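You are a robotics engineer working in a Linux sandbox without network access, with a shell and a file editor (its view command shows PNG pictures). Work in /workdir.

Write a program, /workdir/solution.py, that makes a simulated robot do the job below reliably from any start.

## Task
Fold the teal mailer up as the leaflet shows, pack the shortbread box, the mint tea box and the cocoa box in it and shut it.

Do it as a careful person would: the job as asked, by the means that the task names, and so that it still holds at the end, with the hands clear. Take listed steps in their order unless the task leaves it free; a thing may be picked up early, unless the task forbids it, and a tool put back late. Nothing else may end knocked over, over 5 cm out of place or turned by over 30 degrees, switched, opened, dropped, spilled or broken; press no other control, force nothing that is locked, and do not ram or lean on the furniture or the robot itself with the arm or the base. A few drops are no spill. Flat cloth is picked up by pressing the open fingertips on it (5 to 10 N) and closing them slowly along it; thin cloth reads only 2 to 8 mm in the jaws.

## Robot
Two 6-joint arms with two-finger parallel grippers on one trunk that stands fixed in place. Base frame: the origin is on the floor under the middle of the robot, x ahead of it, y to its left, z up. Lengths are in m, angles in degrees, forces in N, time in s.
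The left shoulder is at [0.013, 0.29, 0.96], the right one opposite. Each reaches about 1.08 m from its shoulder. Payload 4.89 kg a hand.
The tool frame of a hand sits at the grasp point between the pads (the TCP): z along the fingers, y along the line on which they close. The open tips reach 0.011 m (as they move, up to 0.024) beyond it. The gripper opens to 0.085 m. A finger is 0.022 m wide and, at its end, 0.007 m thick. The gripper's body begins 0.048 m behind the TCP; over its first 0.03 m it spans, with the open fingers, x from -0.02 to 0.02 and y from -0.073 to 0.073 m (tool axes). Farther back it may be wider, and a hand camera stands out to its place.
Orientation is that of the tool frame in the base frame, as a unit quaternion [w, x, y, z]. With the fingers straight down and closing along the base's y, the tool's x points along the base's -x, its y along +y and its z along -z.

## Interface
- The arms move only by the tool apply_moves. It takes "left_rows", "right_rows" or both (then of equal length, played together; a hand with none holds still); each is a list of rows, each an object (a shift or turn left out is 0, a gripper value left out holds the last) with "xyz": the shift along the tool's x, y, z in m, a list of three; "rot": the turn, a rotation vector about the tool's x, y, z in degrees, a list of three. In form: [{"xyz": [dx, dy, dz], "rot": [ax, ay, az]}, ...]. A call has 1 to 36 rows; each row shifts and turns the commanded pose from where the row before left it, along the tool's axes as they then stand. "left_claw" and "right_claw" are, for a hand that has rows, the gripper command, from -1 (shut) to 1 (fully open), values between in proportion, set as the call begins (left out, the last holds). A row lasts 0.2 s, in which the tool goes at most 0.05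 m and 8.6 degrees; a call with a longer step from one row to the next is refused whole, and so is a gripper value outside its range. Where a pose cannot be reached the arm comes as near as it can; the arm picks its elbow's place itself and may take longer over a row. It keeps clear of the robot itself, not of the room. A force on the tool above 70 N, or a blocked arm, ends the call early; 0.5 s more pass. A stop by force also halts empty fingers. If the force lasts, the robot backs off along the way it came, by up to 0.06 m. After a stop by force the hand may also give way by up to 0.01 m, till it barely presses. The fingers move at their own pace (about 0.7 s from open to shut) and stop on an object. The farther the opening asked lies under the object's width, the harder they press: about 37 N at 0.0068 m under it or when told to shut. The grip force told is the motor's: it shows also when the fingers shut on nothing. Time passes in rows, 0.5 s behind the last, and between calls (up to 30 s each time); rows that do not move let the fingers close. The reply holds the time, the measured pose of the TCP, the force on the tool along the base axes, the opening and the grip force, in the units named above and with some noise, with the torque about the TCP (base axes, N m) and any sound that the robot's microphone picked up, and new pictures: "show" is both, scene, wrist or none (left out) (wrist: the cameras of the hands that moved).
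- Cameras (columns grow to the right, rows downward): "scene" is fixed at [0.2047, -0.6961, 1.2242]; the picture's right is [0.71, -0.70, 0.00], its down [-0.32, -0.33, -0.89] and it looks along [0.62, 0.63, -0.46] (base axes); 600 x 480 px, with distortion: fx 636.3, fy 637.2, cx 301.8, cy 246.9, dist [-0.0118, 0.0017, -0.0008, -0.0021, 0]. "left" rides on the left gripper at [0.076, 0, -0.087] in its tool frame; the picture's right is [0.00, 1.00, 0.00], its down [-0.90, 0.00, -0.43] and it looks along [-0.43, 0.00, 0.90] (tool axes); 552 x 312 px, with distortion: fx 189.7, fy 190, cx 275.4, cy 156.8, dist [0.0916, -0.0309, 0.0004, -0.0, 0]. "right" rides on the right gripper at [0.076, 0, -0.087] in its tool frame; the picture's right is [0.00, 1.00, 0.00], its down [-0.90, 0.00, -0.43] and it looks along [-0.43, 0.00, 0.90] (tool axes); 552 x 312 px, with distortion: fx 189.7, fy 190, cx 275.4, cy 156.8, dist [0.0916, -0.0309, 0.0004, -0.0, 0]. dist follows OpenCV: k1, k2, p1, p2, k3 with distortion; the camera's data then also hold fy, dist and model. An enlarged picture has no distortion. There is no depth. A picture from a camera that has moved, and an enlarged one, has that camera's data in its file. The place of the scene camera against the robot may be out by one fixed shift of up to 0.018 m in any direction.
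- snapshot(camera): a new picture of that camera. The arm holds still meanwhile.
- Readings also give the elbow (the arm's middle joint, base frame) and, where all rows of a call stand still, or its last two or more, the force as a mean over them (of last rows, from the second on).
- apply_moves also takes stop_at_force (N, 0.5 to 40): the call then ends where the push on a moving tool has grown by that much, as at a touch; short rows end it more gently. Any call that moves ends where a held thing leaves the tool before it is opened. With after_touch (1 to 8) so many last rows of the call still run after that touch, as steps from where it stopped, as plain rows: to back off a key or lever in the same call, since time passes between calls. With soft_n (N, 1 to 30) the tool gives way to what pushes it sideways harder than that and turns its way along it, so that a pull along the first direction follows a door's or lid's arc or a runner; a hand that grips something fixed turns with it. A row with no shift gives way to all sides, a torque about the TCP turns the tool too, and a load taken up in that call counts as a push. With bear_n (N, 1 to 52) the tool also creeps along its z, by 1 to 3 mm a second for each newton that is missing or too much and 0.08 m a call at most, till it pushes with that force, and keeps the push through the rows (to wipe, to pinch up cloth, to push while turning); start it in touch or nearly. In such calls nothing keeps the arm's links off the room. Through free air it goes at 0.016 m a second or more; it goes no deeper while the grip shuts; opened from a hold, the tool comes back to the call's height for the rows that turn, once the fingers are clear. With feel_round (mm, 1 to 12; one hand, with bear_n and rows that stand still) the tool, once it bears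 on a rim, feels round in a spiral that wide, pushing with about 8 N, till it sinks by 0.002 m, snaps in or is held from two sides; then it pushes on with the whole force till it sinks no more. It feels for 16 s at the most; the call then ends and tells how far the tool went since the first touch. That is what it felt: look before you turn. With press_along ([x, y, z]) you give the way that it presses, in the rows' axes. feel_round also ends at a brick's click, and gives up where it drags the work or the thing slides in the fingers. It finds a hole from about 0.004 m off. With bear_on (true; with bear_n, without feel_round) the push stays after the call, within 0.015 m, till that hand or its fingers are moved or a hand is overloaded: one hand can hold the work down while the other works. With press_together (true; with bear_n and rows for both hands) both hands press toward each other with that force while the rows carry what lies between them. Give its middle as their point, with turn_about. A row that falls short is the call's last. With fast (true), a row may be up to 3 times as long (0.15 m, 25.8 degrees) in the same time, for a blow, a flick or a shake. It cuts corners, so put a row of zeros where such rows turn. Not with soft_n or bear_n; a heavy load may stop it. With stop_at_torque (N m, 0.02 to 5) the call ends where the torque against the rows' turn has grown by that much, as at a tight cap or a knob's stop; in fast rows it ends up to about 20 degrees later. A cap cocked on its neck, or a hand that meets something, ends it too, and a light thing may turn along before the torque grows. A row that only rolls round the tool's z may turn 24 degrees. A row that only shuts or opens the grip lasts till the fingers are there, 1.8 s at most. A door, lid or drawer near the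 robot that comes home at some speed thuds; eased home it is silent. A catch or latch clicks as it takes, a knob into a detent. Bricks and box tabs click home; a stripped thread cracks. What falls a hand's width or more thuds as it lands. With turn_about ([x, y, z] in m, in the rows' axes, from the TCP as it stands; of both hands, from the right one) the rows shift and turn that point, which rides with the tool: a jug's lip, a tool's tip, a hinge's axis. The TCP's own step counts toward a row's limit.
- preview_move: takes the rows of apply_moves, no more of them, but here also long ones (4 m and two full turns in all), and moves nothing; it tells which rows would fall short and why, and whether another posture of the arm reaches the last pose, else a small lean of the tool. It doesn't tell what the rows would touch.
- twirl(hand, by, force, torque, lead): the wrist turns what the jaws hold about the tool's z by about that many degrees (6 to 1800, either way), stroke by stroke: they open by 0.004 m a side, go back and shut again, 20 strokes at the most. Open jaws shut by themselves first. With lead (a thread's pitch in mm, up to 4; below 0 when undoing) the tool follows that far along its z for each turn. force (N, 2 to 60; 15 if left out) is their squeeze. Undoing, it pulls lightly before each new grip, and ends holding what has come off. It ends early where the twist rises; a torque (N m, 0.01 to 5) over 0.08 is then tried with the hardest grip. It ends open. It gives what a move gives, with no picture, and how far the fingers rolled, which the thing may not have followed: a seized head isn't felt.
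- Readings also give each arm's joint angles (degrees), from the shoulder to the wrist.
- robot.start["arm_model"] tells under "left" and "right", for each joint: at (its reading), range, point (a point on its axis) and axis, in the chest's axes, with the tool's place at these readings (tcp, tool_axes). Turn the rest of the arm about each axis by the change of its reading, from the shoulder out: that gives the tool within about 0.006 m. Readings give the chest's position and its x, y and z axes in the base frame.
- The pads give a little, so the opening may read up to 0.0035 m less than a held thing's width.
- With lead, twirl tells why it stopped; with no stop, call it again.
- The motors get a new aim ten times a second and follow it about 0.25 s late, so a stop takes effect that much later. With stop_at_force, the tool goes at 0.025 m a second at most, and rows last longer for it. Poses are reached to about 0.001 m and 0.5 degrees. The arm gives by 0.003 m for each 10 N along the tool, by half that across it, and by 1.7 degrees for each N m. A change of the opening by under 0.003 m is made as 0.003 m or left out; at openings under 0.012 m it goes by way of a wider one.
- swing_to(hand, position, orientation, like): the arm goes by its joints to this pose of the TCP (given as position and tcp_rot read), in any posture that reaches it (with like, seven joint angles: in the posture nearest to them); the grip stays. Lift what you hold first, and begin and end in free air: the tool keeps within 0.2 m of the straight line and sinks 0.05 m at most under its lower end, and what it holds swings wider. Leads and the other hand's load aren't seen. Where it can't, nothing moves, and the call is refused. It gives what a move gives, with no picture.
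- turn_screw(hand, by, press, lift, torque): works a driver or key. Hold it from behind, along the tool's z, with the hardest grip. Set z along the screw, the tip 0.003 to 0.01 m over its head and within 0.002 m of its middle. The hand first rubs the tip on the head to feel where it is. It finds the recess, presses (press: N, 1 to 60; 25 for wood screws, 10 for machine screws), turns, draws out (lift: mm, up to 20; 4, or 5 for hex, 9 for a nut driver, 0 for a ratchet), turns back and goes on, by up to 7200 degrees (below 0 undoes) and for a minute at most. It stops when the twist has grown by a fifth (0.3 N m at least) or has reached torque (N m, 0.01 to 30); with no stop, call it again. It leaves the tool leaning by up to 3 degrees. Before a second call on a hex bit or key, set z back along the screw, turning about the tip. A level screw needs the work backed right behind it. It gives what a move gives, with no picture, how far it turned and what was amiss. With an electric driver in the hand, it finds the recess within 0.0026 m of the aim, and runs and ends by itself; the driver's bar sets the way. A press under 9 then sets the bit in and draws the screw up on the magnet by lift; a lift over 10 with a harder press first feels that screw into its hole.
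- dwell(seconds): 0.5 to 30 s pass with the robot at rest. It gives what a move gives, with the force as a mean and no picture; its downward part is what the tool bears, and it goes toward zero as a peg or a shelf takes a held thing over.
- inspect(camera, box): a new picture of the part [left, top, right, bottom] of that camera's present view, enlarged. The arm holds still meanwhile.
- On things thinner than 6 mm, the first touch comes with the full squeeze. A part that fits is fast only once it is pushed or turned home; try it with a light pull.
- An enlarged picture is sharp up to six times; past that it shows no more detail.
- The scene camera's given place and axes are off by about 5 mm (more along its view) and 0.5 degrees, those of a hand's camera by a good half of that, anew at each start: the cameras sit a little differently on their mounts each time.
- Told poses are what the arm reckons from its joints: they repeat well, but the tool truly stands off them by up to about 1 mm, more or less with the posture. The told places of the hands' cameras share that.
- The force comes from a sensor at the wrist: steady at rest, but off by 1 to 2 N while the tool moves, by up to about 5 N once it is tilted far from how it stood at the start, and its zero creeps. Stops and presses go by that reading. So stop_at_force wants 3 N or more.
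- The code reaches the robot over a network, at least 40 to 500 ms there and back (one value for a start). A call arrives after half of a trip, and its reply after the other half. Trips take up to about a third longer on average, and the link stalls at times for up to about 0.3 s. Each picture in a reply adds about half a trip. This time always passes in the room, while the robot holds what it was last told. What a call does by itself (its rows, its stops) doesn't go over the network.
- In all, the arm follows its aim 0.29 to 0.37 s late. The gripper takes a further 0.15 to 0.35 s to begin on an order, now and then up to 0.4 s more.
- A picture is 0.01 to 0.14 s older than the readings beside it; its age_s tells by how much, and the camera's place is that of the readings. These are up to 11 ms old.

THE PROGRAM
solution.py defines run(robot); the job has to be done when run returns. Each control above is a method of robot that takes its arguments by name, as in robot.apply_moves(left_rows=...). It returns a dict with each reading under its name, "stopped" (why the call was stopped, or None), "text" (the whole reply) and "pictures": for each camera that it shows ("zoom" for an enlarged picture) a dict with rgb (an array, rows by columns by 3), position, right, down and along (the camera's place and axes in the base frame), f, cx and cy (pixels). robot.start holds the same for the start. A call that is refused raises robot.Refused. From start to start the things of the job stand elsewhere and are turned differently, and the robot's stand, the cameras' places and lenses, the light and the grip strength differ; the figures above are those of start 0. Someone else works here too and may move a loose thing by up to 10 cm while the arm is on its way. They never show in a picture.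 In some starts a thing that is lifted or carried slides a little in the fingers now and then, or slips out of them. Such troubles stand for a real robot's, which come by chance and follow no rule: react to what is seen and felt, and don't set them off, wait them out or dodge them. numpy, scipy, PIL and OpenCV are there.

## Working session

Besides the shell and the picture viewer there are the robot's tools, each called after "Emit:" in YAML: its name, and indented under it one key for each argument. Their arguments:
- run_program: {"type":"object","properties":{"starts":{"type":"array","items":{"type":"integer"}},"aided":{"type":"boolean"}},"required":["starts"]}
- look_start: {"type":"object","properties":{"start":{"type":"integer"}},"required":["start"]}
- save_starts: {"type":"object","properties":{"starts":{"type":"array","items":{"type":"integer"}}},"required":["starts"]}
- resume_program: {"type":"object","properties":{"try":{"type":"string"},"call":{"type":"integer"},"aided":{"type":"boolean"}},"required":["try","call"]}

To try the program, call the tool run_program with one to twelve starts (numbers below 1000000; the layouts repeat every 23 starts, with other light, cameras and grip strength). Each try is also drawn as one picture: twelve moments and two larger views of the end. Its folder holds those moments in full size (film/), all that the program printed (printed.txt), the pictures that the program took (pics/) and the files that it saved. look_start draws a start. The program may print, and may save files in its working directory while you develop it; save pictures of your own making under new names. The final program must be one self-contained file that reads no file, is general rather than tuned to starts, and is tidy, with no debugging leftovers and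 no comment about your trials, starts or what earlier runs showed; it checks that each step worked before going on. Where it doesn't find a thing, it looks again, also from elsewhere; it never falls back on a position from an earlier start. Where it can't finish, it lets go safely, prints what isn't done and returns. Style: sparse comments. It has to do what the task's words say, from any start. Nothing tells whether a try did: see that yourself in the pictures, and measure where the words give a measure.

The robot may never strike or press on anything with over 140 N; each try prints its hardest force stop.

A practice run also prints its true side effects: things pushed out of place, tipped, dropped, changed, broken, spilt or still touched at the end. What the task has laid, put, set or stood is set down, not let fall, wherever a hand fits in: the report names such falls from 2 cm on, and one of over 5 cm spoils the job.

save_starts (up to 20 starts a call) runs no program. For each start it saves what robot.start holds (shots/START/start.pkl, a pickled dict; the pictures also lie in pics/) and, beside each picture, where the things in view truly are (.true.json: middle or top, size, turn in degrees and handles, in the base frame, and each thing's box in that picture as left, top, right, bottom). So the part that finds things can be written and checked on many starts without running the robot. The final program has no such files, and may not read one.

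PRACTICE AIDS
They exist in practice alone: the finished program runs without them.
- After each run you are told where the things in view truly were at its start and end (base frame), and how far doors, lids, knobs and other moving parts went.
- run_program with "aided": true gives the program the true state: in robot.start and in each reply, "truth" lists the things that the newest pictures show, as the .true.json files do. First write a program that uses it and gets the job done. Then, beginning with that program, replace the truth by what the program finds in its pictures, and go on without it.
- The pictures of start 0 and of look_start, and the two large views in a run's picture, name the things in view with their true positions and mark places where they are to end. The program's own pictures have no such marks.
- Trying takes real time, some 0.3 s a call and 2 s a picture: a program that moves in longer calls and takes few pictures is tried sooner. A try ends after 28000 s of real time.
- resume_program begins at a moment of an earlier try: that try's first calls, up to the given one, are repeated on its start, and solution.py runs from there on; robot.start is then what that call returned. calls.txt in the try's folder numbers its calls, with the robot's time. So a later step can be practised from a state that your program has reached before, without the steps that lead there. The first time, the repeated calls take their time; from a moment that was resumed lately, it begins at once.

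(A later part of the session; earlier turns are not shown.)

```bash
cd /workdir; awk '$1>690' runs/067_start59/log.txt | cut -c1-190 | head -48; echo; awk '$1>790 && $1<900' runs/067_start50/log.txt | cut -c1-190; grep locate runs/067_start50/log.txt | awk '{print $1,$3,$4,$5}' | tr '\n' ';'
```

```text
 699.1 . wing        L [ 1. -0.  0.] 68 R [ 0. -8. 31.] 20
 704.8 locate      [689.9, -36.0, -89.6] err [0.9, -1.0, 0.4] llw=96/96 0.92
 709.7 shortbread  [884.52, -459.17, 73.79] h 30.0 q 0.91 err [-0.5, -2.2, 0.8]
 716.3 gripped     44.8 8.1 0.75 0.25
 723.3 carried     44.5 11.0 [-0.3, 0.2, -0.3] None
 723.3 slip        [1.0, 0.0, 18.5] 0.96
 726.8 blocked     56.6 stopped in row 12 (right hand): the force on the tool changed by as much as was asked; the commanded pose now lies on the row's line, as far along as the tool got
 736.7 set down    18.4 44.5 10.1
 743.3 locate      [699.5, -20.9, -89.4] err [1.5, -77.9, 0.6] l=-24/-20 fw=86/90 low=98/90 tf=55/53 0.17
 743.3 locate      [699.1, 57.1, -90.3] err [1.1, 0.1, -0.3] rbe=84 lwt=99/94 low=87/90 rwt=99/94 0.8
 743.3 shown       [0.0, 0.0, 0.0]
 750.2 shortbread  [881.71, -456.32, 72.73] h 30.0 q 0.87 err [-3.3, 1.7, -1.3]
 753.8 shortbread  [884.44, -459.68, 73.03] h 30.0 q 0.84 err [-0.6, -1.7, -1.0]
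 760.5 gripped     44.8 8.9 0.77 0.68
 768.1 carried     44.5 10.8 [-0.8, 0.5, -0.4] None
 768.1 slip        [-8.5, 0.0, 18.5] 0.86
 776.6 set down    -0.5 44.5 10.9
 784.3 slid out    44.5 [-0.2, 0.7, 0.4]
 793.4 locate      [699.0, 56.0, -90.0] err [1.0, -1.0, -0.0] l=-20/-20 lbe=87 fw=88/90 lwt=100/94 0.79
 793.4 shown       s [47, 1, 18] y0 t0 [0.45, 0.0, 0.0]
 801.0 fits        shortbread 0.97 [46.81, 1.32, 3.0] -0.37
 803.7 mint tea    [883.12, 381.2, 161.63] h 36.0 q 0.96 err [-0.9, 1.2, 0.6]
 811.3 mint tea    [908.2, 331.45, 161.53] h 36.0 q 0.87 err [-0.8, 1.5, -1.5]
 813.1 mint tea    [907.5, 330.95, 161.64] h 36.0 q 0.82 err [-1.5, 0.9, -1.4]
 819.9 gripped     44.5 10.0 0.57 0.6
 826.1 carried     44.5 10.2 [-0.5, 0.0, -0.6] None
 826.1 slip        [0.0, 0.0, 0.0] 0.96
 833.5 set down    -1.1 44.5 10.1
 841.8 slid out    44.5 [-0.2, -0.4, -0.5]
 851.4 locate      [699.2, 55.8, -89.9] err [1.2, -1.2, 0.1] lfe=93/90 lwt=100/94 rwt=100/93 0.8
 851.4 shown       s [47, 1, 18] y0 t0 m [-46, 4, 21] y0 t0 [0.51, 0.74, 0.0]
 859.2 fits        shortbread 0.79 [46.78, 2.3, 3.0] -0.83
 859.2 fits        mint tea 0.94 [-46.64, 4.47, 3.0] 1.02
 862.5 cocoa       [665.0, -460.27, 14.01] h 34.0 q 1.0 err [-0.0, -0.3, -1.0]
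 868.9 gripped     59.3 7.9 0.63 0.93
 878.1 carried     59.3 7.5 [-0.4, 0.8, -0.4] None
 878.1 slip        [0.0, 0.0, 0.0] 0.94
 885.5 set down    0.31 59.3 7.9
 896.1 locate      [699.0, 56.4, -90.0] err [1.0, -0.6, -0.0] lwt=100/94 rwt=100/93 0.83
 896.1 shown       s [47, 1, 18] y0 t0 m [-46, 4, 21] y0 t0 c [3, -7, 20] y0 t0 [0.49, 0.73, 0.59]
 910.7 . lid 42      L [-0. -3. 25.] 22 R [-1.  2.  1.] 64
 913.1 PROBLEM     the right hand cannot reach [710.  41. 936.]
 925.7 locate      [700.4, 55.6, -90.5] err [1.4, -0.4, -0.5] l=20/22 lbe=83 lwt=101/94 rwt=99/93 tf=43/53 0.81
 929.7 locate      [699.9, 55.4, -90.4] err [0.9, -0.6, -0.4] l=18 lbe=82/90 fw=91 lwt=101/94 0.53
 948.9 . lid 42      L [ 0. -4. 25.] 21 R [0. 2. 2.] 64
 951.3 PROBLEM     the right hand cannot reach [711.  40. 936.]
 959.5 locate      [700.0, 55.6, -90.7] err [1.0, -0.4, -0.7] l=22/23 fw=88/90 lwt=101/94 tf=41/53 0.82
 963.6 locate      [700.1, 55.4, -90.5] err [1.1, -0.6, -0.5] lbe=83/90 lwt=101/94 rwt=100/93 0.54

 790.1 locate      [689.1, -39.9, -89.8] err [1.1, -0.9, -0.8] lbe=87 0.88
 790.1 shown       s [48, 4, 18] y-1 t0 [0.57, 0.0, 0.0]
 798.5 fits        shortbread 0.97 [48.78, 3.72, 3.0] -1.35
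 802.0 mint tea    [883.9, 372.67, 90.58] h 36.0 q 1.0 err [-0.1, 0.7, -0.4]
 808.8 gripped     44.4 7.4 0.7 -0.25
 815.8 carried     44.4 7.1 [-1.5, 1.6, 2.3] None
 815.8 slip        [-3.0, 0.0, 17.0] 0.92
 819.4 blocked     59.0 stopped in row 11 (left hand): the force on the tool changed by as much as was asked; the commanded pose now lies on the row's line, as far along as the tool got
 829.5 set down    15.7 44.4 7.3
 836.2 locate      [693.8, -29.0, -91.1] err [1.8, 83.0, -1.1] l=-27/-21 rbe=87 0.21
 836.2 locate      [692.7, -112.8, -90.5] err [0.7, -0.8, -0.5] l=-24/-21 0.86
 836.2 shown       s [45, 4, 18] y-1 t0 [0.49, 0.0, 0.0]
 845.5 fits        shortbread 1.0 [45.84, 3.56, 3.0] -0.12
 850.3 mint tea    [884.53, 368.44, 92.19] h 36.0 q 0.8 err [0.5, -0.6, 1.2]
 854.6 mint tea    [883.45, 369.25, 90.53] h 36.0 q 0.99 err [-0.5, 0.2, -0.5]
 860.8 gripped     44.4 6.8 0.77 0.48
 868.4 carried     44.4 6.9 [-0.2, 0.6, -0.1] None
 868.4 slip        [0.0, 0.0, 0.0] 0.94
 876.1 set down    -0.1 44.4 7.1
 884.4 slid out    44.4 [0.1, 0.0, 0.4]
 893.6 locate      [692.8, -113.0, -90.5] err [0.8, -1.0, -0.5] 0.86
 893.6 shown       s [45, 4, 18] y-1 t0 m [-47, 0, 21] y-1 t0 [0.5, 0.62, 0.0]
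125.0 [730.3, -23.2, 125.5];152.8 [652.6, -6.3, -155.4];177.8 [606.4, -40.0, -90.6];222.3 [601.4, -39.7, -90.3];254.9 [602.7, -40.0, -90.1];304.1 [602.5, -39.7, -90.0];355.3 [603.1, -39.4, -90.1];390.1 [602.8, -39.6, -88.9];419.1 [603.3, -41.3, -88.9];492.7 [604.6, -41.8, -89.1];523.6 [604.7, -40.5, -89.0];599.3 [607.7, -39.7, -89.6];612.6 [688.2, -37.9, -89.7];658.9 [688.6, -37.9, -89.7];702.6 [688.7, -38.1, -89.8];746.7 [689.6, -37.5, -89.9];790.1 [689.1, -39.9, -89.8];836.2 [693.8, -29.0, -91.1];836.2 [692.7, -112.8, -90.5];893.6 [692.8, -113.0, -90.5];921.2 [692.9, -113.0, -90.4];969.2 [692.9, -112.9, -90.4];1029.0 [692.7, -112.4, -90.6];1033.3 [691.9, -112.5, -90.6];
```

```bash
cd /workdir; wc -l dev/*.py; cat dev/port.py
```

```text
    1 dev/cal.py
  219 dev/core.py
  100 dev/dbg.py
   20 dev/drop.py
  122 dev/eyes.py
  195 dev/fold.py
  168 dev/job.py
  333 dev/port.py
  229 dev/see.py
  122 dev/shape.py
  102 dev/shut.py
   11 dev/t1.py
    2 dev/t10.py
   11 dev/t11.py
    8 dev/t2.py
   15 dev/t3.py
    5 dev/t4.py
   33 dev/t5.py
   22 dev/t6.py
    7 dev/t7.py
    9 dev/t8.py
    6 dev/t9.py
    1 dev/where.py
 1741 total


# ---------------------------------------------------------------- carrying

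SQUEEZE = 3.5
PIVOT = np.array([0.0, 50, 0])
WORK_AREA = np.mgrid[-325:326:25, -50:326:25, 0:1].reshape(3, -1).T
TRAY_AREA = np.mgrid[-170:171:20, -80:161:20, 0:1].reshape(3, -1).T
SLOTS = {'shortbread': (48.0, 1.0), 'mint tea': (-48.0, 1.0), 'cocoa': (0.0, -8.0)}
HIGH_GRIP, OVER_RIM = 19.0, RIM_Z + 18
NOOKS = {'front': (145, -60.3, FRONT), 'back': (145, 60.3, BACK), 'flap': (77.5, 232.2, BACK)}


def gripper_points(width):
    tip, half = tip_reach(width), width / 2
    corners = [(11, half + y, tip - z) for y in (0, 13) for z in (0, 12, 24, 36)] + [(14, half + 31, tip - 41), (15, 74, -70), (53, 20, -83)]
    return np.array([(a * x, b * y, z) for x, y, z in corners for a in (-1, 1) for b in (-1, 1)] + [(97, y, z) for y in (-14, 14) for z in (-83, -115)])


def side_of(box):
    return RIGHT if box.values[1] < MIDDLE_Y else LEFT


def packing_grip(box):
    """The short box goes in last, between the others, so it is held by its ends with the knuckles above the rim."""
    axis, height = (0, HIGH_GRIP) if box.colour == 'cocoa' else (1, 9)
    return dict(axes=[axis], tilts=[0], depth=min(box.size[2] - height, 27))


class Porter:
    def __init__(self, arms, eyes, folder):
        self.arms, self.eyes, self.folder = arms, eyes, folder
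        self.gripped, self.felt, self.unseen = None, dict.fromkeys(NAME, 0.3), set()

    def clearance(self, T, width, name):
        """How far the gripper stays from the table, the tray, the other boxes and the leaflet, which leans back."""
        points = apply(T, gripper_points(width))
        height = points[:, 2] - TABLE_Z
        inside = self.eyes.mailer.surrounds(*T[:2, 3])
        gaps = [height + 8, self.eyes.room(points) + 0.3 * height - 10, np.full(len(points), self.eyes.mailer.clearance(points, inside))]
        for other in self.eyes.boxes.values():
            if other.colour != name:
                outside = np.abs(apply(np.linalg.inv(other.frame), points) - Z * other.size / 2) - other.size / 2
                gaps.append(outside.max(1))
        return np.min(gaps)

    def grasps(self, box, axes=(1, 0), tilts=(0, 12, 24, 36, -12, -24, -36, -48), depth=24.0, spare=22.0):
        """Reachable, clear grips as (pose in the box's frame, width, opening), best first. The jaws close along one of the axes."""
        found = []
        for axis in axes:
            width, opening = box.size[axis], min(box.size[axis] + spare, OPEN)
            for camera in (90 * (1 - axis), 90 * (1 - axis) + 180):
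                for tilt in tilts:
                    G = hand((0, 0, box.size[2] - depth + 11 * abs(sin(tilt))), tilt, camera + 180, camera, width)
                    G[:2, 3] = 0
                    T, side = box.frame @ G, side_of(box)
                    path = [shifted(T, dx=12), shifted(T, dz=45), *between(self.eyes.station @ mirrored(STANDBY, side), withdrawn(T, 85))]
                    clear = min(self.clearance(withdrawn(T, by), opening, box.colour) for by in (0, 25, 85))
                    if clear > 2 and self.arms.reaches(side, path):
                        found.append((abs(tilt) + 25 * (width > 50) + 40 * (width > 76) + T[0, 0] * 10 - 4 * min(clear, 12), G, width, opening))
        return [grasp[1:] for grasp in sorted(found, key=lambda grasp: grasp[0])]

    def pick(self, name, exact=False, **choice):
        """Looks at the box from just above, then grips it gently. Returns the hand, its pose in the box's frame and the width, or None."""
        for _ in range(6):
            box = self.eyes.boxes[name]
            side, options = side_of(box), self.grasps(box, **choice)
            if not options:
                return None
            G, width, opening = options[0]
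            hover = withdrawn(box.frame @ G, 85)
            seen = find_box(name, self.eyes.look({side: self.way(side, hover)}), tuple(box.size), box.values[:2], box.level)
            if seen is None:
                self.eyes.find(name)
                continue
            seen.values[2] = box.values[2] + wrap(seen.values[2] - box.values[2], 180)
            self.eyes.boxes[name] = seen
            self.eyes.note(name)
            if max(apart(seen.frame, box.frame)) > 8 or (seen.size != box.size).any():
                continue
            T = seen.frame @ G
            self.arms.go({side: [withdrawn(T, 45)]}, {side: opening}, rest=1)
            if not self.arms.move({side: [T]}, stop_at_force=8):
                self.arms.grip(side, width - SQUEEZE)
                self.gripped, held = self.eyes.glance(side), Box(name, seen.size, *seen.values, seen.level)
                quality = fit(held, [self.gripped], reaches=(6, 4, 2))
                self.eyes.note('gripped', self.arms.width(side), self.arms.read(side, 'grasp_force'), quality, (held.values - seen.values)[:2] @ T[:2, 0])
                if self.arms.holds(side) and (quality > 0.42 or not exact):
                    return side, G, width
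            self.release(side, opening, 85)
        raise Failed(f'the {name} box could not be gripped')

    def way(self, side, T):
        """The straight way to a pose, or by way of the standby pose where the wrist cannot turn that way round."""
        return [T] if self.arms.reaches(side, between(self.arms.aim[side], T)) else [self.eyes.station @ mirrored(STANDBY, side), T]

    def carry(self, side, name, T, then):
        """Carries the held box low over the table to T and on, first clear of the tray if need be. Returns whether it is still held."""
        start, way_out, mailer = self.arms.aim[side], [], self.eyes.mailer
        x, y, _ = mailer.local(start[:3, 3])
        if ('outer', RIGHT) in mailer.creases and abs(x) < 150 and y < 60:
            up = OVER_RIM - self.eyes.boxes[name].level
            way_out = [shifted(start, *mailer.frame[:3, :3] @ step) for step in ((0, 0, up), (0, -58 - y, up), (200 * side - x, -58 - y, up))]
            start = shifted(way_out[-1], dz=-OVER_RIM)
        others = [box.values[:2] for box in self.eyes.boxes.values() if box.colour != name]
        lift = 18 if cdist(np.linspace(start, T, 30)[:, :2, 3], others).min() > 105 else 44
        stopped = self.arms.move({side: [*way_out, shifted(start, dz=lift), shifted(T, dz=lift), *then]}, step=20)
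        self.eyes.note('carried', self.arms.width(side), self.arms.read(side, 'grasp_force'), self.arms.force(side), self.arms.reply['stopped'])
        if not stopped and self.arms.holds(side):
            return True
        self.unseen.add(name)
        if self.arms.holds(side):
            self.arms.move({side: [shifted(self.arms.aim[side], dz=-OVER_RIM)]}, step=4, stop_at_force=4)
        self.release(side, self.arms.width(side) + 10)
        return False

    def set_down(self, side, T):
        """Lowers the held box until it stands."""
        self.arms.move({side: [shifted(T, dz=-4)]}, step=2, stop_at_force=4)
        self.eyes.note('set down', self.arms.aim[side][2, 3] - T[2, 3], self.arms.width(side), self.arms.read(side, 'grasp_force'))

    def release(self, side, width, by=70):
        self.arms.grip(side, min(width, OPEN))
        self.arms.go({side: [withdrawn(self.arms.aim[side], by)]})

    def free_spots(self, box, busy):
        """The box moved to each place that is out of the way and within easy reach, nearest first."""
        side, others = side_of(box), [other.values[:2] for other in self.eyes.boxes.values() if other is not box]
        spots = apply(self.eyes.station, np.mgrid[380:541:20, 40:281:20, 0:1].reshape(3, -1).T * (side, 1, 1))[:, :2]
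        spare = np.min([cdist(spots, busy).min(1) - 70, cdist(spots, others).min(1) - 125, self.eyes.room(spots) - 65], 0)
        cost = 0.3 * np.linalg.norm(spots - box.values[:2], axis=1) - 3 * np.minimum(spare, 10)
        return [Box(box.colour, box.size, *spots[i], box.values[2] + yaw) for i in np.argsort(cost) if spare[i] > -15 for yaw in (0, 45, -45)]

    def drag(self, name):
        """Draws a box that lies too close to the tray's walls for the fingers into the open, by a fingertip on its top."""
        frame, side = self.eyes.mailer.frame, side_of(self.eyes.boxes[name])
        start, goal = self.eyes.mailer.local(self.eyes.boxes[name].frame[:3, 3]), (0.58 * SLOTS[name][0], -2, 0)
        start, goal = (frame @ hand((*np.clip(spot[:2], (-66, -40), (66, 18)), 0)) for spot in (start, goal))
        self.folder.hold_rim(-side)
        self.arms.go({side: [shifted(start, dz=140), shifted(start, dz=85)]}, {side: SHUT})
        self.arms.move({side: [shifted(start, dz=30)]}, step=4, stop_at_force=5)
        self.eyes.note('touched', self.arms.aim[side][2, 3] - start[2, 3], self.arms.force(side))
        goal[2, 3] = self.arms.aim[side][2, 3] - 3
        self.arms.move({side: [shifted(self.arms.aim[side], dz=-3)] * 4 + [goal]}, step=3, bear_n=10)
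        self.eyes.note('dragged', self.arms.aim[side][2, 3] - start[2, 3], self.arms.force(side))
        self.folder.let_go(side)
        self.folder.let_go(-side)
        self.eyes.locate()
        self.unseen.add(name)

    def put_aside(self, name, busy):
        for _ in range(7):
            box = self.eyes.find(name) if name in self.unseen else self.eyes.boxes[name]
            self.unseen.discard(name)
            if cdist(box.footprint(), busy).min() > 20 and self.grasps(box, **packing_grip(box)):
                return
            held = self.pick(name) or self.pick(name, depth=box.size[2] - HIGH_GRIP, spare=9)
            if held is None and self.eyes.boxes[name].level:
                self.drag(name)
                continue
            if held is None:
                raise Failed(f'the {name} box is out of reach')
            side, G, width = held
            box, start = self.eyes.boxes[name], self.arms.aim[side]
            for spot in self.free_spots(box, busy):
                T = spot.frame @ G
                if self.arms.reaches(side, [*between(shifted(start, dz=45), shifted(T, dz=45)), T, withdrawn(T, 85)]) \
                        and self.clearance(T, width + 22, name) > 8 and self.grasps(spot, **packing_grip(spot)):
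                    break
            else:
                self.release(side, width + 22)
                raise Failed(f'there is no room to put the {name} box aside')
            if self.carry(side, name, T, [shifted(T, dz=14)]):
                self.set_down(side, T)
                spot.values[:2] = (self.arms.aim[side] @ np.linalg.inv(G))[:2, 3]
                self.eyes.boxes[name] = spot
                self.release(side, width + 22, 85)
        raise Failed(f'the {name} box could not be put aside')

    # ------------------------------------------------------------ the flat blank

    def route(self):
        """Poses of the blank: clear of the leaflet first, then round, then out to the table's edge."""
        start, goal = (T @ pose(PIVOT) for T in (self.eyes.mailer.frame, self.eyes.station))
        stops = [start, goal]
        if apart(start, goal)[1] > 8:
            stops[1:1] = [pose(shifted(goal, dx=25)[:3, 3], T[:3, :3]) for T in stops]
        poses = [start]
        for A, B in zip(stops, stops[1:]):
            count = int(max(np.divide(apart(A, B), (12, 3)))) + 1
            poses += [blend(A, B, (k + 1) / count) for k in range(count)]
        return [T @ pose(-PIVOT) for T in poses]

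    def clear_way(self):
        busy = np.vstack([apply(T, BLANK[::5] * 1.04) for T in self.route()] + [apply(self.eyes.station, WORK_AREA)])[:, :2]
        for name in sorted(BOXES, key=lambda name: self.eyes.boxes[name].values[0]):
            self.put_aside(name, busy)

    def cages(self, route):
        """Pairs of fingers in opposite nooks of the blank, each with the number of poses of the route that it can follow."""
        def finger(side, nook, half):
            x, y, end = NOOKS[nook]
            camera = 90 * round((-135 * side - yaw_of(route[0]) - np.clip(turned / 2, -50, 50)) / 90)
            size = (7, 11) if camera % 180 else (11, 7)
            return lambda gap, z: hand((half * (x + gap + size[0]), y + end * (gap + size[1]), z), camera=camera)

        turned = wrap(yaw_of(route[-1]) - yaw_of(route[0]))
        for half, far, side in product(NAME, ('back', 'flap'), NAME):
            fingers = {side: finger(side, 'front', half), -side: finger(-side, far, -half)}
            count = 0
            for T in route:
                right, left = (T @ fingers[side](12, 0) for side in (RIGHT, LEFT))
                if not (self.arms.reaches(RIGHT, [right, shifted(right, dz=80)]) and self.arms.reaches(LEFT, [left, shifted(left, dz=80)]) and arm_gap(right, left) > 150
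                        and left[1, 3] - right[1, 3] > 170 and self.eyes.room([right[:3, 3], left[:3, 3]]).min() > 25):
                    break
                count += 1
            yield count + 0.5 * (far == 'back') + 0.25 * (half * turned > 0), fingers

    def skim(self, side, path, felt):
        """Keeps a fingertip lightly on the table, but just above it while it has yet to come in over the edge."""
        inside = apply(np.linalg.inv(self.eyes.station), [T[:3, 3] for T in path])[:, 1] - TABLE_EDGE_Y
        if inside[0] > 5:
            self.felt[side] = max(felt, -1)
        coming = [here < 15 and inside[k:].max() > max(here, -18) + 0.5 for k, here in enumerate(inside)]
        return [shifted(T, dz=self.felt[side] + (1.0 if high else -0.4)) for T, high in zip(path, coming)]

    def tip_heights(self):
        return {side: self.arms.measured(side)[2, 3] - tip_reach(SHUT) - TABLE_Z for side in NAME}

    def stroke(self, route, fingers):
        """Moves the caged blank along the route for as long as neither finger has climbed onto the card."""
        felt = self.tip_heights()
        paths = {side: self.skim(side, [T @ finger(1.3, 0) for T in route], felt[side]) for side, finger in fingers.items()}
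        for first in range(0, len(route), 8):
            if max(self.tip_heights().values()) > 1.9:
                return
            stopped = self.arms.move({side: path[first:first + 8] for side, path in paths.items()}, stop_at_force=22)
            self.eyes.note('slid', self.tip_heights(), self.arms.force(RIGHT), self.arms.force(LEFT), self.arms.reply['stopped'])
            T = self.arms.aim[RIGHT] @ np.linalg.inv(fingers[RIGHT](1.3, 0))
            self.eyes.mailer.values[:3] = *T[:2, 3], yaw_of(T)
            if stopped:
                return

    def slide_blank(self):
        """Two shut grippers cage the blank by its edges and slide it, square, over the table's edge."""
        for _ in range(15):
            off = np.linalg.inv(self.eyes.station) @ self.eyes.mailer.frame
            if abs(off[0, 3]) < 12 and abs(off[1, 3]) + 3 * abs(yaw_of(off)) < 5:
                return
            self.clear_way()
            route = self.route()
            count, fingers = max(self.cages(route), key=lambda cage: cage[0])
            if count < 2:
                raise Failed('the flat mailer cannot be reached with both hands')
            route = route[:int(count)]
            self.eyes.note('cage', count, len(self.route()))
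            self.arms.go({side: self.way(side, route[0] @ f(9, 80))[-2:] for side, f in fingers.items()}, dict.fromkeys(NAME, SHUT))
            self.arms.go({side: [route[0] @ f(9, 15)] for side, f in fingers.items()})
            self.arms.move({side: [route[0] @ f(9, -2.5)] for side, f in fingers.items()}, step=3, rest=1, stop_at_force=16)
            self.eyes.note('felt', self.tip_heights(), self.arms.force(RIGHT), self.arms.force(LEFT))
            self.stroke(route, fingers)
            self.arms.go({side: [self.eyes.mailer.frame @ f(5, z) for z in (4, 80)] for side, f in fingers.items()})
            self.eyes.locate()
        raise Failed("the flat mailer could not be brought to the table's edge")

    # ------------------------------------------------------------ packing

    def slide_out(self, side, width, by):
        """Takes the box again higher up, so that the knuckles clear the rim, and moves it toward the side wall."""
        self.arms.grip(side, width + 4)
        T = self.arms.aim[side].copy()
        T[2, 3] = TABLE_Z + CARD + HIGH_GRIP + tip_reach(width)
        self.arms.go({side: [T]}, step=5)
        self.arms.grip(side, width - SQUEEZE)
        out = shifted(T, *self.eyes.mailer.frame[:2, 0] * by)
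        self.arms.move({side: [shifted(T, dz=2), shifted(out, dz=2)]}, step=4, stop_at_force=6)
        self.arms.go({side: [out]}, step=2)
        self.eyes.note('slid out', self.arms.width(side), self.arms.force(side))

    def pack(self, name):
        """One try at standing the box in its slot, coming in from the front to miss the wings."""
        self.put_aside(name, apply(self.eyes.mailer.frame, TRAY_AREA)[:, :2])
        held = self.pick(name, exact=True, **packing_grip(self.eyes.boxes[name]))
        if held is None:
            return
        side, G, width = held
        box, frame, home = self.eyes.boxes[name], self.eyes.mailer.frame, self.arms.aim[side]
        slot, y = SLOTS[name]
        neighbours = self.eyes.mailer.local([other.frame[:3, 3] for other in self.eyes.boxes.values() if other is not box])
        x, entry = (23 * np.sign(slot), (side * 48, -20)) if slot else (neighbours[:, 0].mean(), (0, -58))
        yaw = max((90, -90), key=lambda yaw: (turn(Z, yaw) @ G[:3, 0]) @ (-Y if slot else side * X))

        def at(x, y, z):
            return frame @ flat_pose(x, y, yaw, z) @ G

        door = [at(side * 150, entry[1], OVER_RIM), at(*entry, OVER_RIM), at(x, y - 3, OVER_RIM)]
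        if not self.carry(side, name, at(side * 190, -32, 0), door):
            return
        slip = slippage(box, home, self.gripped, self.eyes.glance(side))
        self.eyes.note('slip', slip, slippage.match)
        self.unseen.add(name)
        if slip is not None:
            G = G @ pose(-slip)
            if not self.arms.move({side: [at(x, y - 3, OVER_RIM), at(x, y, 45), at(x, y, CARD + 15)]}, step=4, stop_at_force=5):
                self.set_down(side, at(x, y, CARD))
                if slot:
                    self.slide_out(side, width, slot - x)
                self.arms.grip(side, width + (3 if slot else 10))
                self.arms.go({side: [shifted(self.arms.aim[side], dz=25), at(x, y, 55), *door[::-1], frame @ mirrored(STANDBY, side)]}, step=20)
                box.values[:], box.level = (*apply(frame, (slot, y, 0))[:2], yaw_of(frame) + 90), CARD
                return
        self.eyes.note('blocked', self.arms.aim[side][2, 3] - at(x, y, CARD)[2, 3], self.arms.reply['stopped'])
        self.arms.move({side: [*door[::-1], at(side * 200, -32, OVER_RIM)]}, step=20)
        if self.arms.holds(side) and not self.arms.move({side: [shifted(home, dz=60), shifted(home, dz=28)]}, step=20):
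            self.set_down(side, home)
        self.release(side, width + 22, 85)

    def waiting(self):
        """The first box that is not seen in its slot, or None. Side by side, the boxes are told by their colours alone."""
        views, frame = self.eyes.locate(), self.eyes.mailer.frame
        boxes = {name: Box(name, self.eyes.boxes[name].size, *apply(frame, (*slot, 0))[:2], yaw_of(frame) + 90, CARD) for name, slot in SLOTS.items()}
        present = [name for name, box in boxes.items() if shown(box, views) > 0.22]
        self.eyes.note('shown', [round(float(shown(box, views)), 2) for box in boxes.values()])
        if len(present) == len(SLOTS):
            return None
        views = present and self.eyes.peek()
        for name, box in boxes.items():
            if name not in present or fit(box, views, reaches=(8, 5, 3, 2)) < 0.4:
                return name
            self.eyes.note('fits', name, fit(box, views, reaches=(2,)), self.eyes.mailer.local(box.frame[:3, 3]), box.values[2] - yaw_of(frame) - 90)
            if abs(self.eyes.mailer.local(box.frame[:3, 3])[0] - SLOTS[name][0]) > 6 or abs(box.values[2] - yaw_of(frame) - 90) > 8:
                return name
            self.eyes.boxes[name] = box
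```

```bash
cd /workdir; cat dev/core.py dev/shape.py
```

```text
"""Folds the teal mailer at the table's edge, packs the three boxes and shuts it.

Lengths are in mm, angles in degrees. The mailer's frame has X to the right, Y toward the lid and Z up.
A side is +1 (right) or -1 (left); moves are written for the right side and mirrored.
"""
import re
from contextlib import suppress
from itertools import product

import cv2
import numpy as np
from scipy.optimize import least_squares
from scipy.spatial.distance import cdist
from scipy.spatial.transform import Rotation

RIGHT, LEFT = 1, -1
NAME = {RIGHT: 'right', LEFT: 'left'}
X, Y, Z = np.eye(3)
SHUT, OPEN = 0.0, 85.0


class Failed(Exception):
    pass


# ---------------------------------------------------------------- geometry

def sin(a):
    return np.sin(np.radians(a))


def cos(a):
    return np.cos(np.radians(a))


def wrap(a, period=360):
    return (a + period / 2) % period - period / 2


def turn(axis, angle):
    return Rotation.from_rotvec(np.asarray(axis, float) * np.radians(angle)).as_matrix()


def pose(p, R=np.eye(3)):
    T = np.eye(4)
    T[:3, :3], T[:3, 3] = R, p
    return T


def flat_pose(x, y, yaw, z=0.0):
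    return pose((x, y, z), turn(Z, yaw))


def yaw_of(T):
    return np.degrees(np.arctan2(T[1, 0], T[0, 0]))


def apply(T, points):
    return np.asarray(points, float) @ T[:3, :3].T + T[:3, 3]


def shifted(T, dx=0.0, dy=0.0, dz=0.0):
    return pose(T[:3, 3] + (dx, dy, dz), T[:3, :3])


def withdrawn(T, by):
    return T @ pose((0, 0, -by))


def blend(A, B, t):
    spin = Rotation.from_matrix(A[:3, :3].T @ B[:3, :3]).as_rotvec()
    return pose(A[:3, 3] + (B[:3, 3] - A[:3, 3]) * t, A[:3, :3] @ Rotation.from_rotvec(spin * t).as_matrix())


def apart(A, B):
    return np.linalg.norm(A[:3, 3] - B[:3, 3]), np.degrees(Rotation.from_matrix(A[:3, :3].T @ B[:3, :3]).magnitude())


def tip_reach(width):
    return np.interp(width, [0, 22, 45, 66, 85], [24, 23.5, 21.5, 17, 11])


def hand(point, tilt=0.0, heading=90.0, camera=-90.0, width=SHUT, corner=(0, 0)):
    """Tool pose with the fingertips (or a corner of them, in tool x and y) at point.

    The fingers point down with the camera toward the azimuth `camera`, then tilt to point toward `heading`.
    """
    R = turn((sin(heading), -cos(heading), 0), tilt) @ turn(Z, camera) @ np.diag([1.0, -1, -1])
    return pose(np.asarray(point, float) - R @ (*corner, tip_reach(width)), R)


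def mirrored(T, side):
    return np.diag([side, 1.0, 1, 1]) @ T @ np.diag([1.0, side, 1, 1])


# ---------------------------------------------------------------- arms

JOINT_LOW = np.array([-170, -95, 12, -64, 8, -172])
JOINT_HIGH = np.array([170, 110, 160, 270, 170, 172])


def solve_arm(side, T):
    """Joint angles and the points from shoulder to wrist, or None where the pose is out of reach."""
    flip = np.diag([1.0, side, 1])
    R, shoulder = flip @ T[:3, :3] @ flip, np.array([60.0, -420, 960])
    wrist = flip @ T[:3, 3] - 242 * R[:, 2] - shoulder
    q1 = np.degrees(np.arctan2(wrist[1], wrist[0]) - np.arcsin(min(1, 134 / np.hypot(*wrist[:2]))))
    A = turn(Z, q1)
    along, wrist = A.T @ R[:, 2], A.T @ wrist
    q5 = np.degrees(np.arccos(np.clip(along[1], -1, 1)))
    pitch = np.degrees(np.arctan2(-along[0], -along[2]))
    fore = wrist - 100 * np.array([cos(pitch), 0, -sin(pitch)])
    bend = (fore[0] ** 2 + fore[2] ** 2 - 425 ** 2 - 392 ** 2) / (2 * 425 * 392)
    if abs(bend) > 1:
        return None
    q3 = np.degrees(np.arccos(bend))
    q2 = np.degrees(np.arctan2(fore[0], fore[2]) - np.arctan2(392 * sin(q3), 425 + 392 * cos(q3)))
    across = (A @ turn(Y, pitch) @ turn(-X, q5)).T @ R[:, 0]
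    q = np.array([q1, q2, q3, (q2 + q3 - pitch + 76) % 360 - 76, q5, np.degrees(np.arctan2(across[2], -across[0]))])
    if (q < JOINT_LOW).any() or (q > JOINT_HIGH).any():
        return None
    points = np.array([(425 * sin(q2), 7, 425 * cos(q2)), (fore[0], 7, fore[2]), fore, wrist])
    return q, (points @ A.T + shoulder) @ flip


def arm_gap(right, left):
    """Least distance between the middle lines of the two arms, from the elbows to the fingertips."""
    chains = [np.vstack([solve_arm(side, T)[1], T[:3, 3]]) for side, T in ((RIGHT, right), (LEFT, left))]
    return cdist(*(np.linspace(chain[:-1], chain[1:], 10).reshape(-1, 3) for chain in chains)).min()


def between(A, B, step=45.0):
    count = max(1, int(np.ceil(max(np.divide(apart(A, B), (step, 8.2))))))
    return [blend(A, B, (k + 1) / count) for k in range(count)]


class Arms:
    def __init__(self, robot):
        self.robot = robot
        self.reply = robot.start
        self.aim = {side: self.measured(side) for side in NAME}
        self.y_range = (-np.inf, np.inf)
        self.stop, self.unplayed = '', {}

    def read(self, side, what):
        return np.asarray(self.reply[f'{NAME[side]}_{what}'], float)

    def measured(self, side):
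        return pose(self.read(side, 'position') * 1000, Rotation.from_quat(np.roll(self.read(side, 'tcp_rot'), -1)).as_matrix())

    def width(self, side):
        return float(self.read(side, 'grip_width')) * 1000

    def force(self, side):
        return self.read(side, 'ft_force')

    def holds(self, side):
        return self.read(side, 'grasp_force') > 1.2

    def reaches(self, side, poses):
        low, high = self.y_range
        return all(arm is not None and low < arm[1][:, 1].min() and arm[1][:, 1].max() < high for arm in (solve_arm(side, T) for T in poses))

    def plan(self, paths, step, rest):
        track = {side: [self.aim[side]] for side in paths}
        for i in range(max(map(len, paths.values()))):
            legs = {side: (track[side][-1], path[min(i, len(path) - 1)]) for side, path in paths.items()}
            count = max(1, *(int(np.ceil(max(np.divide(apart(*leg), (step, 8.2))) - 1e-6)) for leg in legs.values()))
            for side, leg in legs.items():
                track[side] += [blend(*leg, (k + 1) / count) for k in range(count)]
        return {side: poses + poses[-1:] * rest for side, poses in track.items()}

    def move(self, paths, widths=None, step=45.0, rest=0, **options):
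        """Plays the paths (lists of poses by side) together; returns True where a call was stopped."""
        track = self.plan(paths, step, rest)
        for side, poses in track.items():
            if not self.reaches(side, poses[1:]):
                raise Failed(f'the {NAME[side]} hand cannot reach {poses[-1][:3, 3].round()}')
        total = len(next(iter(track.values()))) - 1
        for first in range(0, total, 36):
            last, call = min(first + 36, total), dict(options)
            for side, poses in track.items():
                steps = [np.linalg.inv(poses[i]) @ poses[i + 1] for i in range(first, last)]
                call[NAME[side] + '_rows'] = [{'xyz': (D[:3, 3] / 1000).tolist(),
                                               'rot': Rotation.from_matrix(D[:3, :3]).as_rotvec(degrees=True).tolist()} for D in steps]
                if widths and side in widths and first == 0:
                    call[NAME[side] + '_claw'] = float(np.clip(widths[side] / 42.5 - 1, -1, 1))
            self.reply = self.robot.apply_moves(**call)
            self.stop = self.reply['stopped'] or next((line for line in self.reply['text'].splitlines() if 'out of reach' in line), '')
            for side in track:
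                adrift = apart(track[side][last], self.measured(side))[0] > 2 and np.linalg.norm(self.force(side)) < 6
                self.aim[side] = self.measured(side) if self.stop or adrift or 'bear_n' in options else track[side][last]
            if self.stop:
                row = re.search(r'row (\d+)', self.stop)
                self.unplayed = {side: poses[min(first + int(row[1]), last) if row else last:] for side, poses in track.items()}
                return True
        return False

    def go(self, paths, widths=None, **options):
        """A move that has to be completed. Card that slips off a finger stops a call as a lost load would, so it goes on then."""
        for _ in range(10):
            if not self.move(paths, widths, **options):
                return
            if 'held thing' not in self.stop:
                break
            paths, widths = self.unplayed, None
        raise Failed(self.stop)

    def grip(self, side, width):
        self.move({side: [self.aim[side]]}, {side: width}, rest=2)

    def bear(self, side, force):
        """Presses straight down and keeps pressing while the other hand works."""
        down = self.aim[side][:3, :3].T @ -Z
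        self.move({side: [self.aim[side]]}, rest=4, bear_n=force, bear_on=True, press_along=down.tolist())

    def dwell(self, seconds):
        self.reply = self.robot.dwell(seconds=seconds)



# ---------------------------------------------------------------- shapes

TABLE_Z, CARD = 740.0, 3.0
WALL_Y, SIDE_X, TOP_X, EAR_X, WING_X = 58.9, 93.2, 152.2, 89.8, 82.0
LID_Z, LID_LENGTH, RIM_Z = 60.5, 114.3, 62.0
INSIDE, OUTSIDE = np.array([84.8, 57.4]), np.array([94.7, 60.4])
FRONT, BACK = -1, 1
BOXES = {'shortbread': (80, 45, 30), 'mint tea': (75, 45, 36), 'cocoa': (60, 42, 34)}


def rectangle(left, right, near, far):
    return [(left, near), (right, near), (right, far), (left, far)]


def outline(corners, spacing=5.0):
    corners = np.c_[corners, np.zeros(len(corners))]
    return np.vstack([a + np.outer((np.arange(count) + 0.5) / count, b - a) for a, b in zip(corners, np.roll(corners, -1, 0))
                      for count in [int(np.linalg.norm(b - a) / spacing) + 1]])


def blank_panels():
    """Parent, a point on the crease, crease axis and corners of each panel of the flat blank."""
    flap = [(77.5, 232.2), (77.5, 263), (75.8, 271.4), (71, 278.5), (63.9, 283.3), (55.5, 285)]
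    ear = [(90, 61.5), (142, 61.5), (145, 65), (145, 100), (120, 113.5), (90, 116)]
    wing = [(82, 226.5), (132, 208), (132, 169), (123, 153), (115, 141), (108, 134), (97, 125.5), (90, 123), (82, 121.5)]
    panels = {'floor': (None, (0, 0), X, rectangle(-SIDE_X, SIDE_X, -WALL_Y, WALL_Y)),
              'front': ('floor', (0, -WALL_Y), -X, rectangle(-90, 90, -117.3, -WALL_Y)),
              'back': ('floor', (0, WALL_Y), X, rectangle(-90, 90, WALL_Y, 117.9)),
              'lid': ('back', (0, 117.9), X, rectangle(-82.5, 82.5, 117.9, 232.2)),
              'flap': ('lid', (0, 232.2), X, flap + [(-x, y) for x, y in flap[::-1]])}
    for side in NAME:
        for name, parent, crease, corners in (
                (('ear', side, FRONT), 'front', EAR_X, np.multiply(ear, (1, -1))), (('ear', side, BACK), 'back', EAR_X, ear),
                (('wing', side), 'lid', WING_X, wing),
                (('outer', side), 'floor', SIDE_X, rectangle(SIDE_X, TOP_X, -60.3, 60.3)),
                (('top', side), ('outer', side), TOP_X, rectangle(TOP_X, 159.1, -56, 56)),
                (('inner', side), ('top', side), 159.1, [(159.1, -56), (217, -53), (217, 53), (159.1, 56)])):
            panels[name] = (parent, (side * crease, 0), -side * Y, np.multiply(corners, (side, 1)))
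    return panels


PANELS = blank_panels()
OUTLINES = {name: outline(panel[3]) for name, panel in PANELS.items()}
BLANK = np.vstack(list(OUTLINES.values()))


class Shape:
    """Flat faces on the table, of which the first so many show clearly. The values are x, y, yaw and any crease angles."""
    half_thickness, clear, level = 0.0, None, 0.0

    @property
    def frame(self):
        return flat_pose(*self.values[:3], TABLE_Z + self.level)

    def faces(self, eye):
        """Outline of each face in the base frame, on the side that is turned to the eye."""
        return [apply(T, points) + T[:3, 2] * self.half_thickness * np.sign(T[:3, 2] @ (eye - T[:3, 3])) for T, points in self.placed()]


class Mailer(Shape):
    colour, half_thickness = 'teal', CARD / 2

    def __init__(self, x, y, yaw):
        self.values, self.creases = np.array([x, y, yaw], float), []

    def angle(self, name):
        return self.values[3 + self.creases.index(name)] if name in self.creases else 0.0

    def expect(self, name, angle):
        if name not in self.creases:
            self.creases.append(name)
            self.values = np.append(self.values, 0.0)
        self.values[3 + self.creases.index(name)] = angle

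    def lean(self):
        return 90 - self.angle('back') - self.angle('lid')

    def local(self, points):
        return apply(np.linalg.inv(self.frame), points)

    def surrounds(self, x, y):
        return ('outer', RIGHT) in self.creases and (np.abs(self.local((x, y, 0))[:2]) < INSIDE).all()

    def clearance(self, points, inside):
        """How far points that reach into the folded tray, or down beside it, stay from its walls, wings and open lid."""
        if ('outer', RIGHT) not in self.creases:
            return np.inf
        x, y, z = self.local(points).T
        plan, behind = np.abs([x, y]).T, y - WALL_Y - np.maximum(z - LID_Z, 0) * np.tan(np.radians(self.lean()))
        walls = np.maximum((INSIDE - plan).min(1) if inside else (plan - OUTSIDE).max(1), z - RIM_Z)
        lid = np.max([abs(x) - 86, z - 220, behind - 5, np.minimum(-behind - 2, np.maximum(74 - abs(x), 27 - y))], 0)
        return min(walls.min(), lid.min())

    def placed(self):
        poses = {None: shifted(self.frame, dz=CARD / 2)}
        for name, (parent, crease, axis, _) in PANELS.items():
            poses[name] = poses[parent]
            if name in self.creases:
                R, point = turn(axis, self.angle(name)), np.array([*crease, 0])
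                poses[name] = poses[parent] @ pose(point - R @ point, R)
        return [(poses[name], OUTLINES[name]) for name in PANELS]


class Box(Shape):
    clear = 1

    def __init__(self, name, size, x, y, yaw=0.0, level=0.0):
        self.colour, self.size, self.values, self.level = name, np.array(size, float), np.array([x, y, yaw], float), level
        self.sides = []
        for axis in range(3):
            R = np.roll(np.eye(3), axis, 0)
            a, b, c = R.T @ self.size / 2
            self.sides += [(pose(R[:, 2] * c * end + Z * size[2] / 2, R), outline(rectangle(-a, a, -b, b), 3)) for end in (1, -1)]

    def placed(self):
        frame = self.frame
        return [(frame @ T, points) for T, points in self.sides]

    def footprint(self):
        return apply(*self.placed()[0])[:, :2]
```

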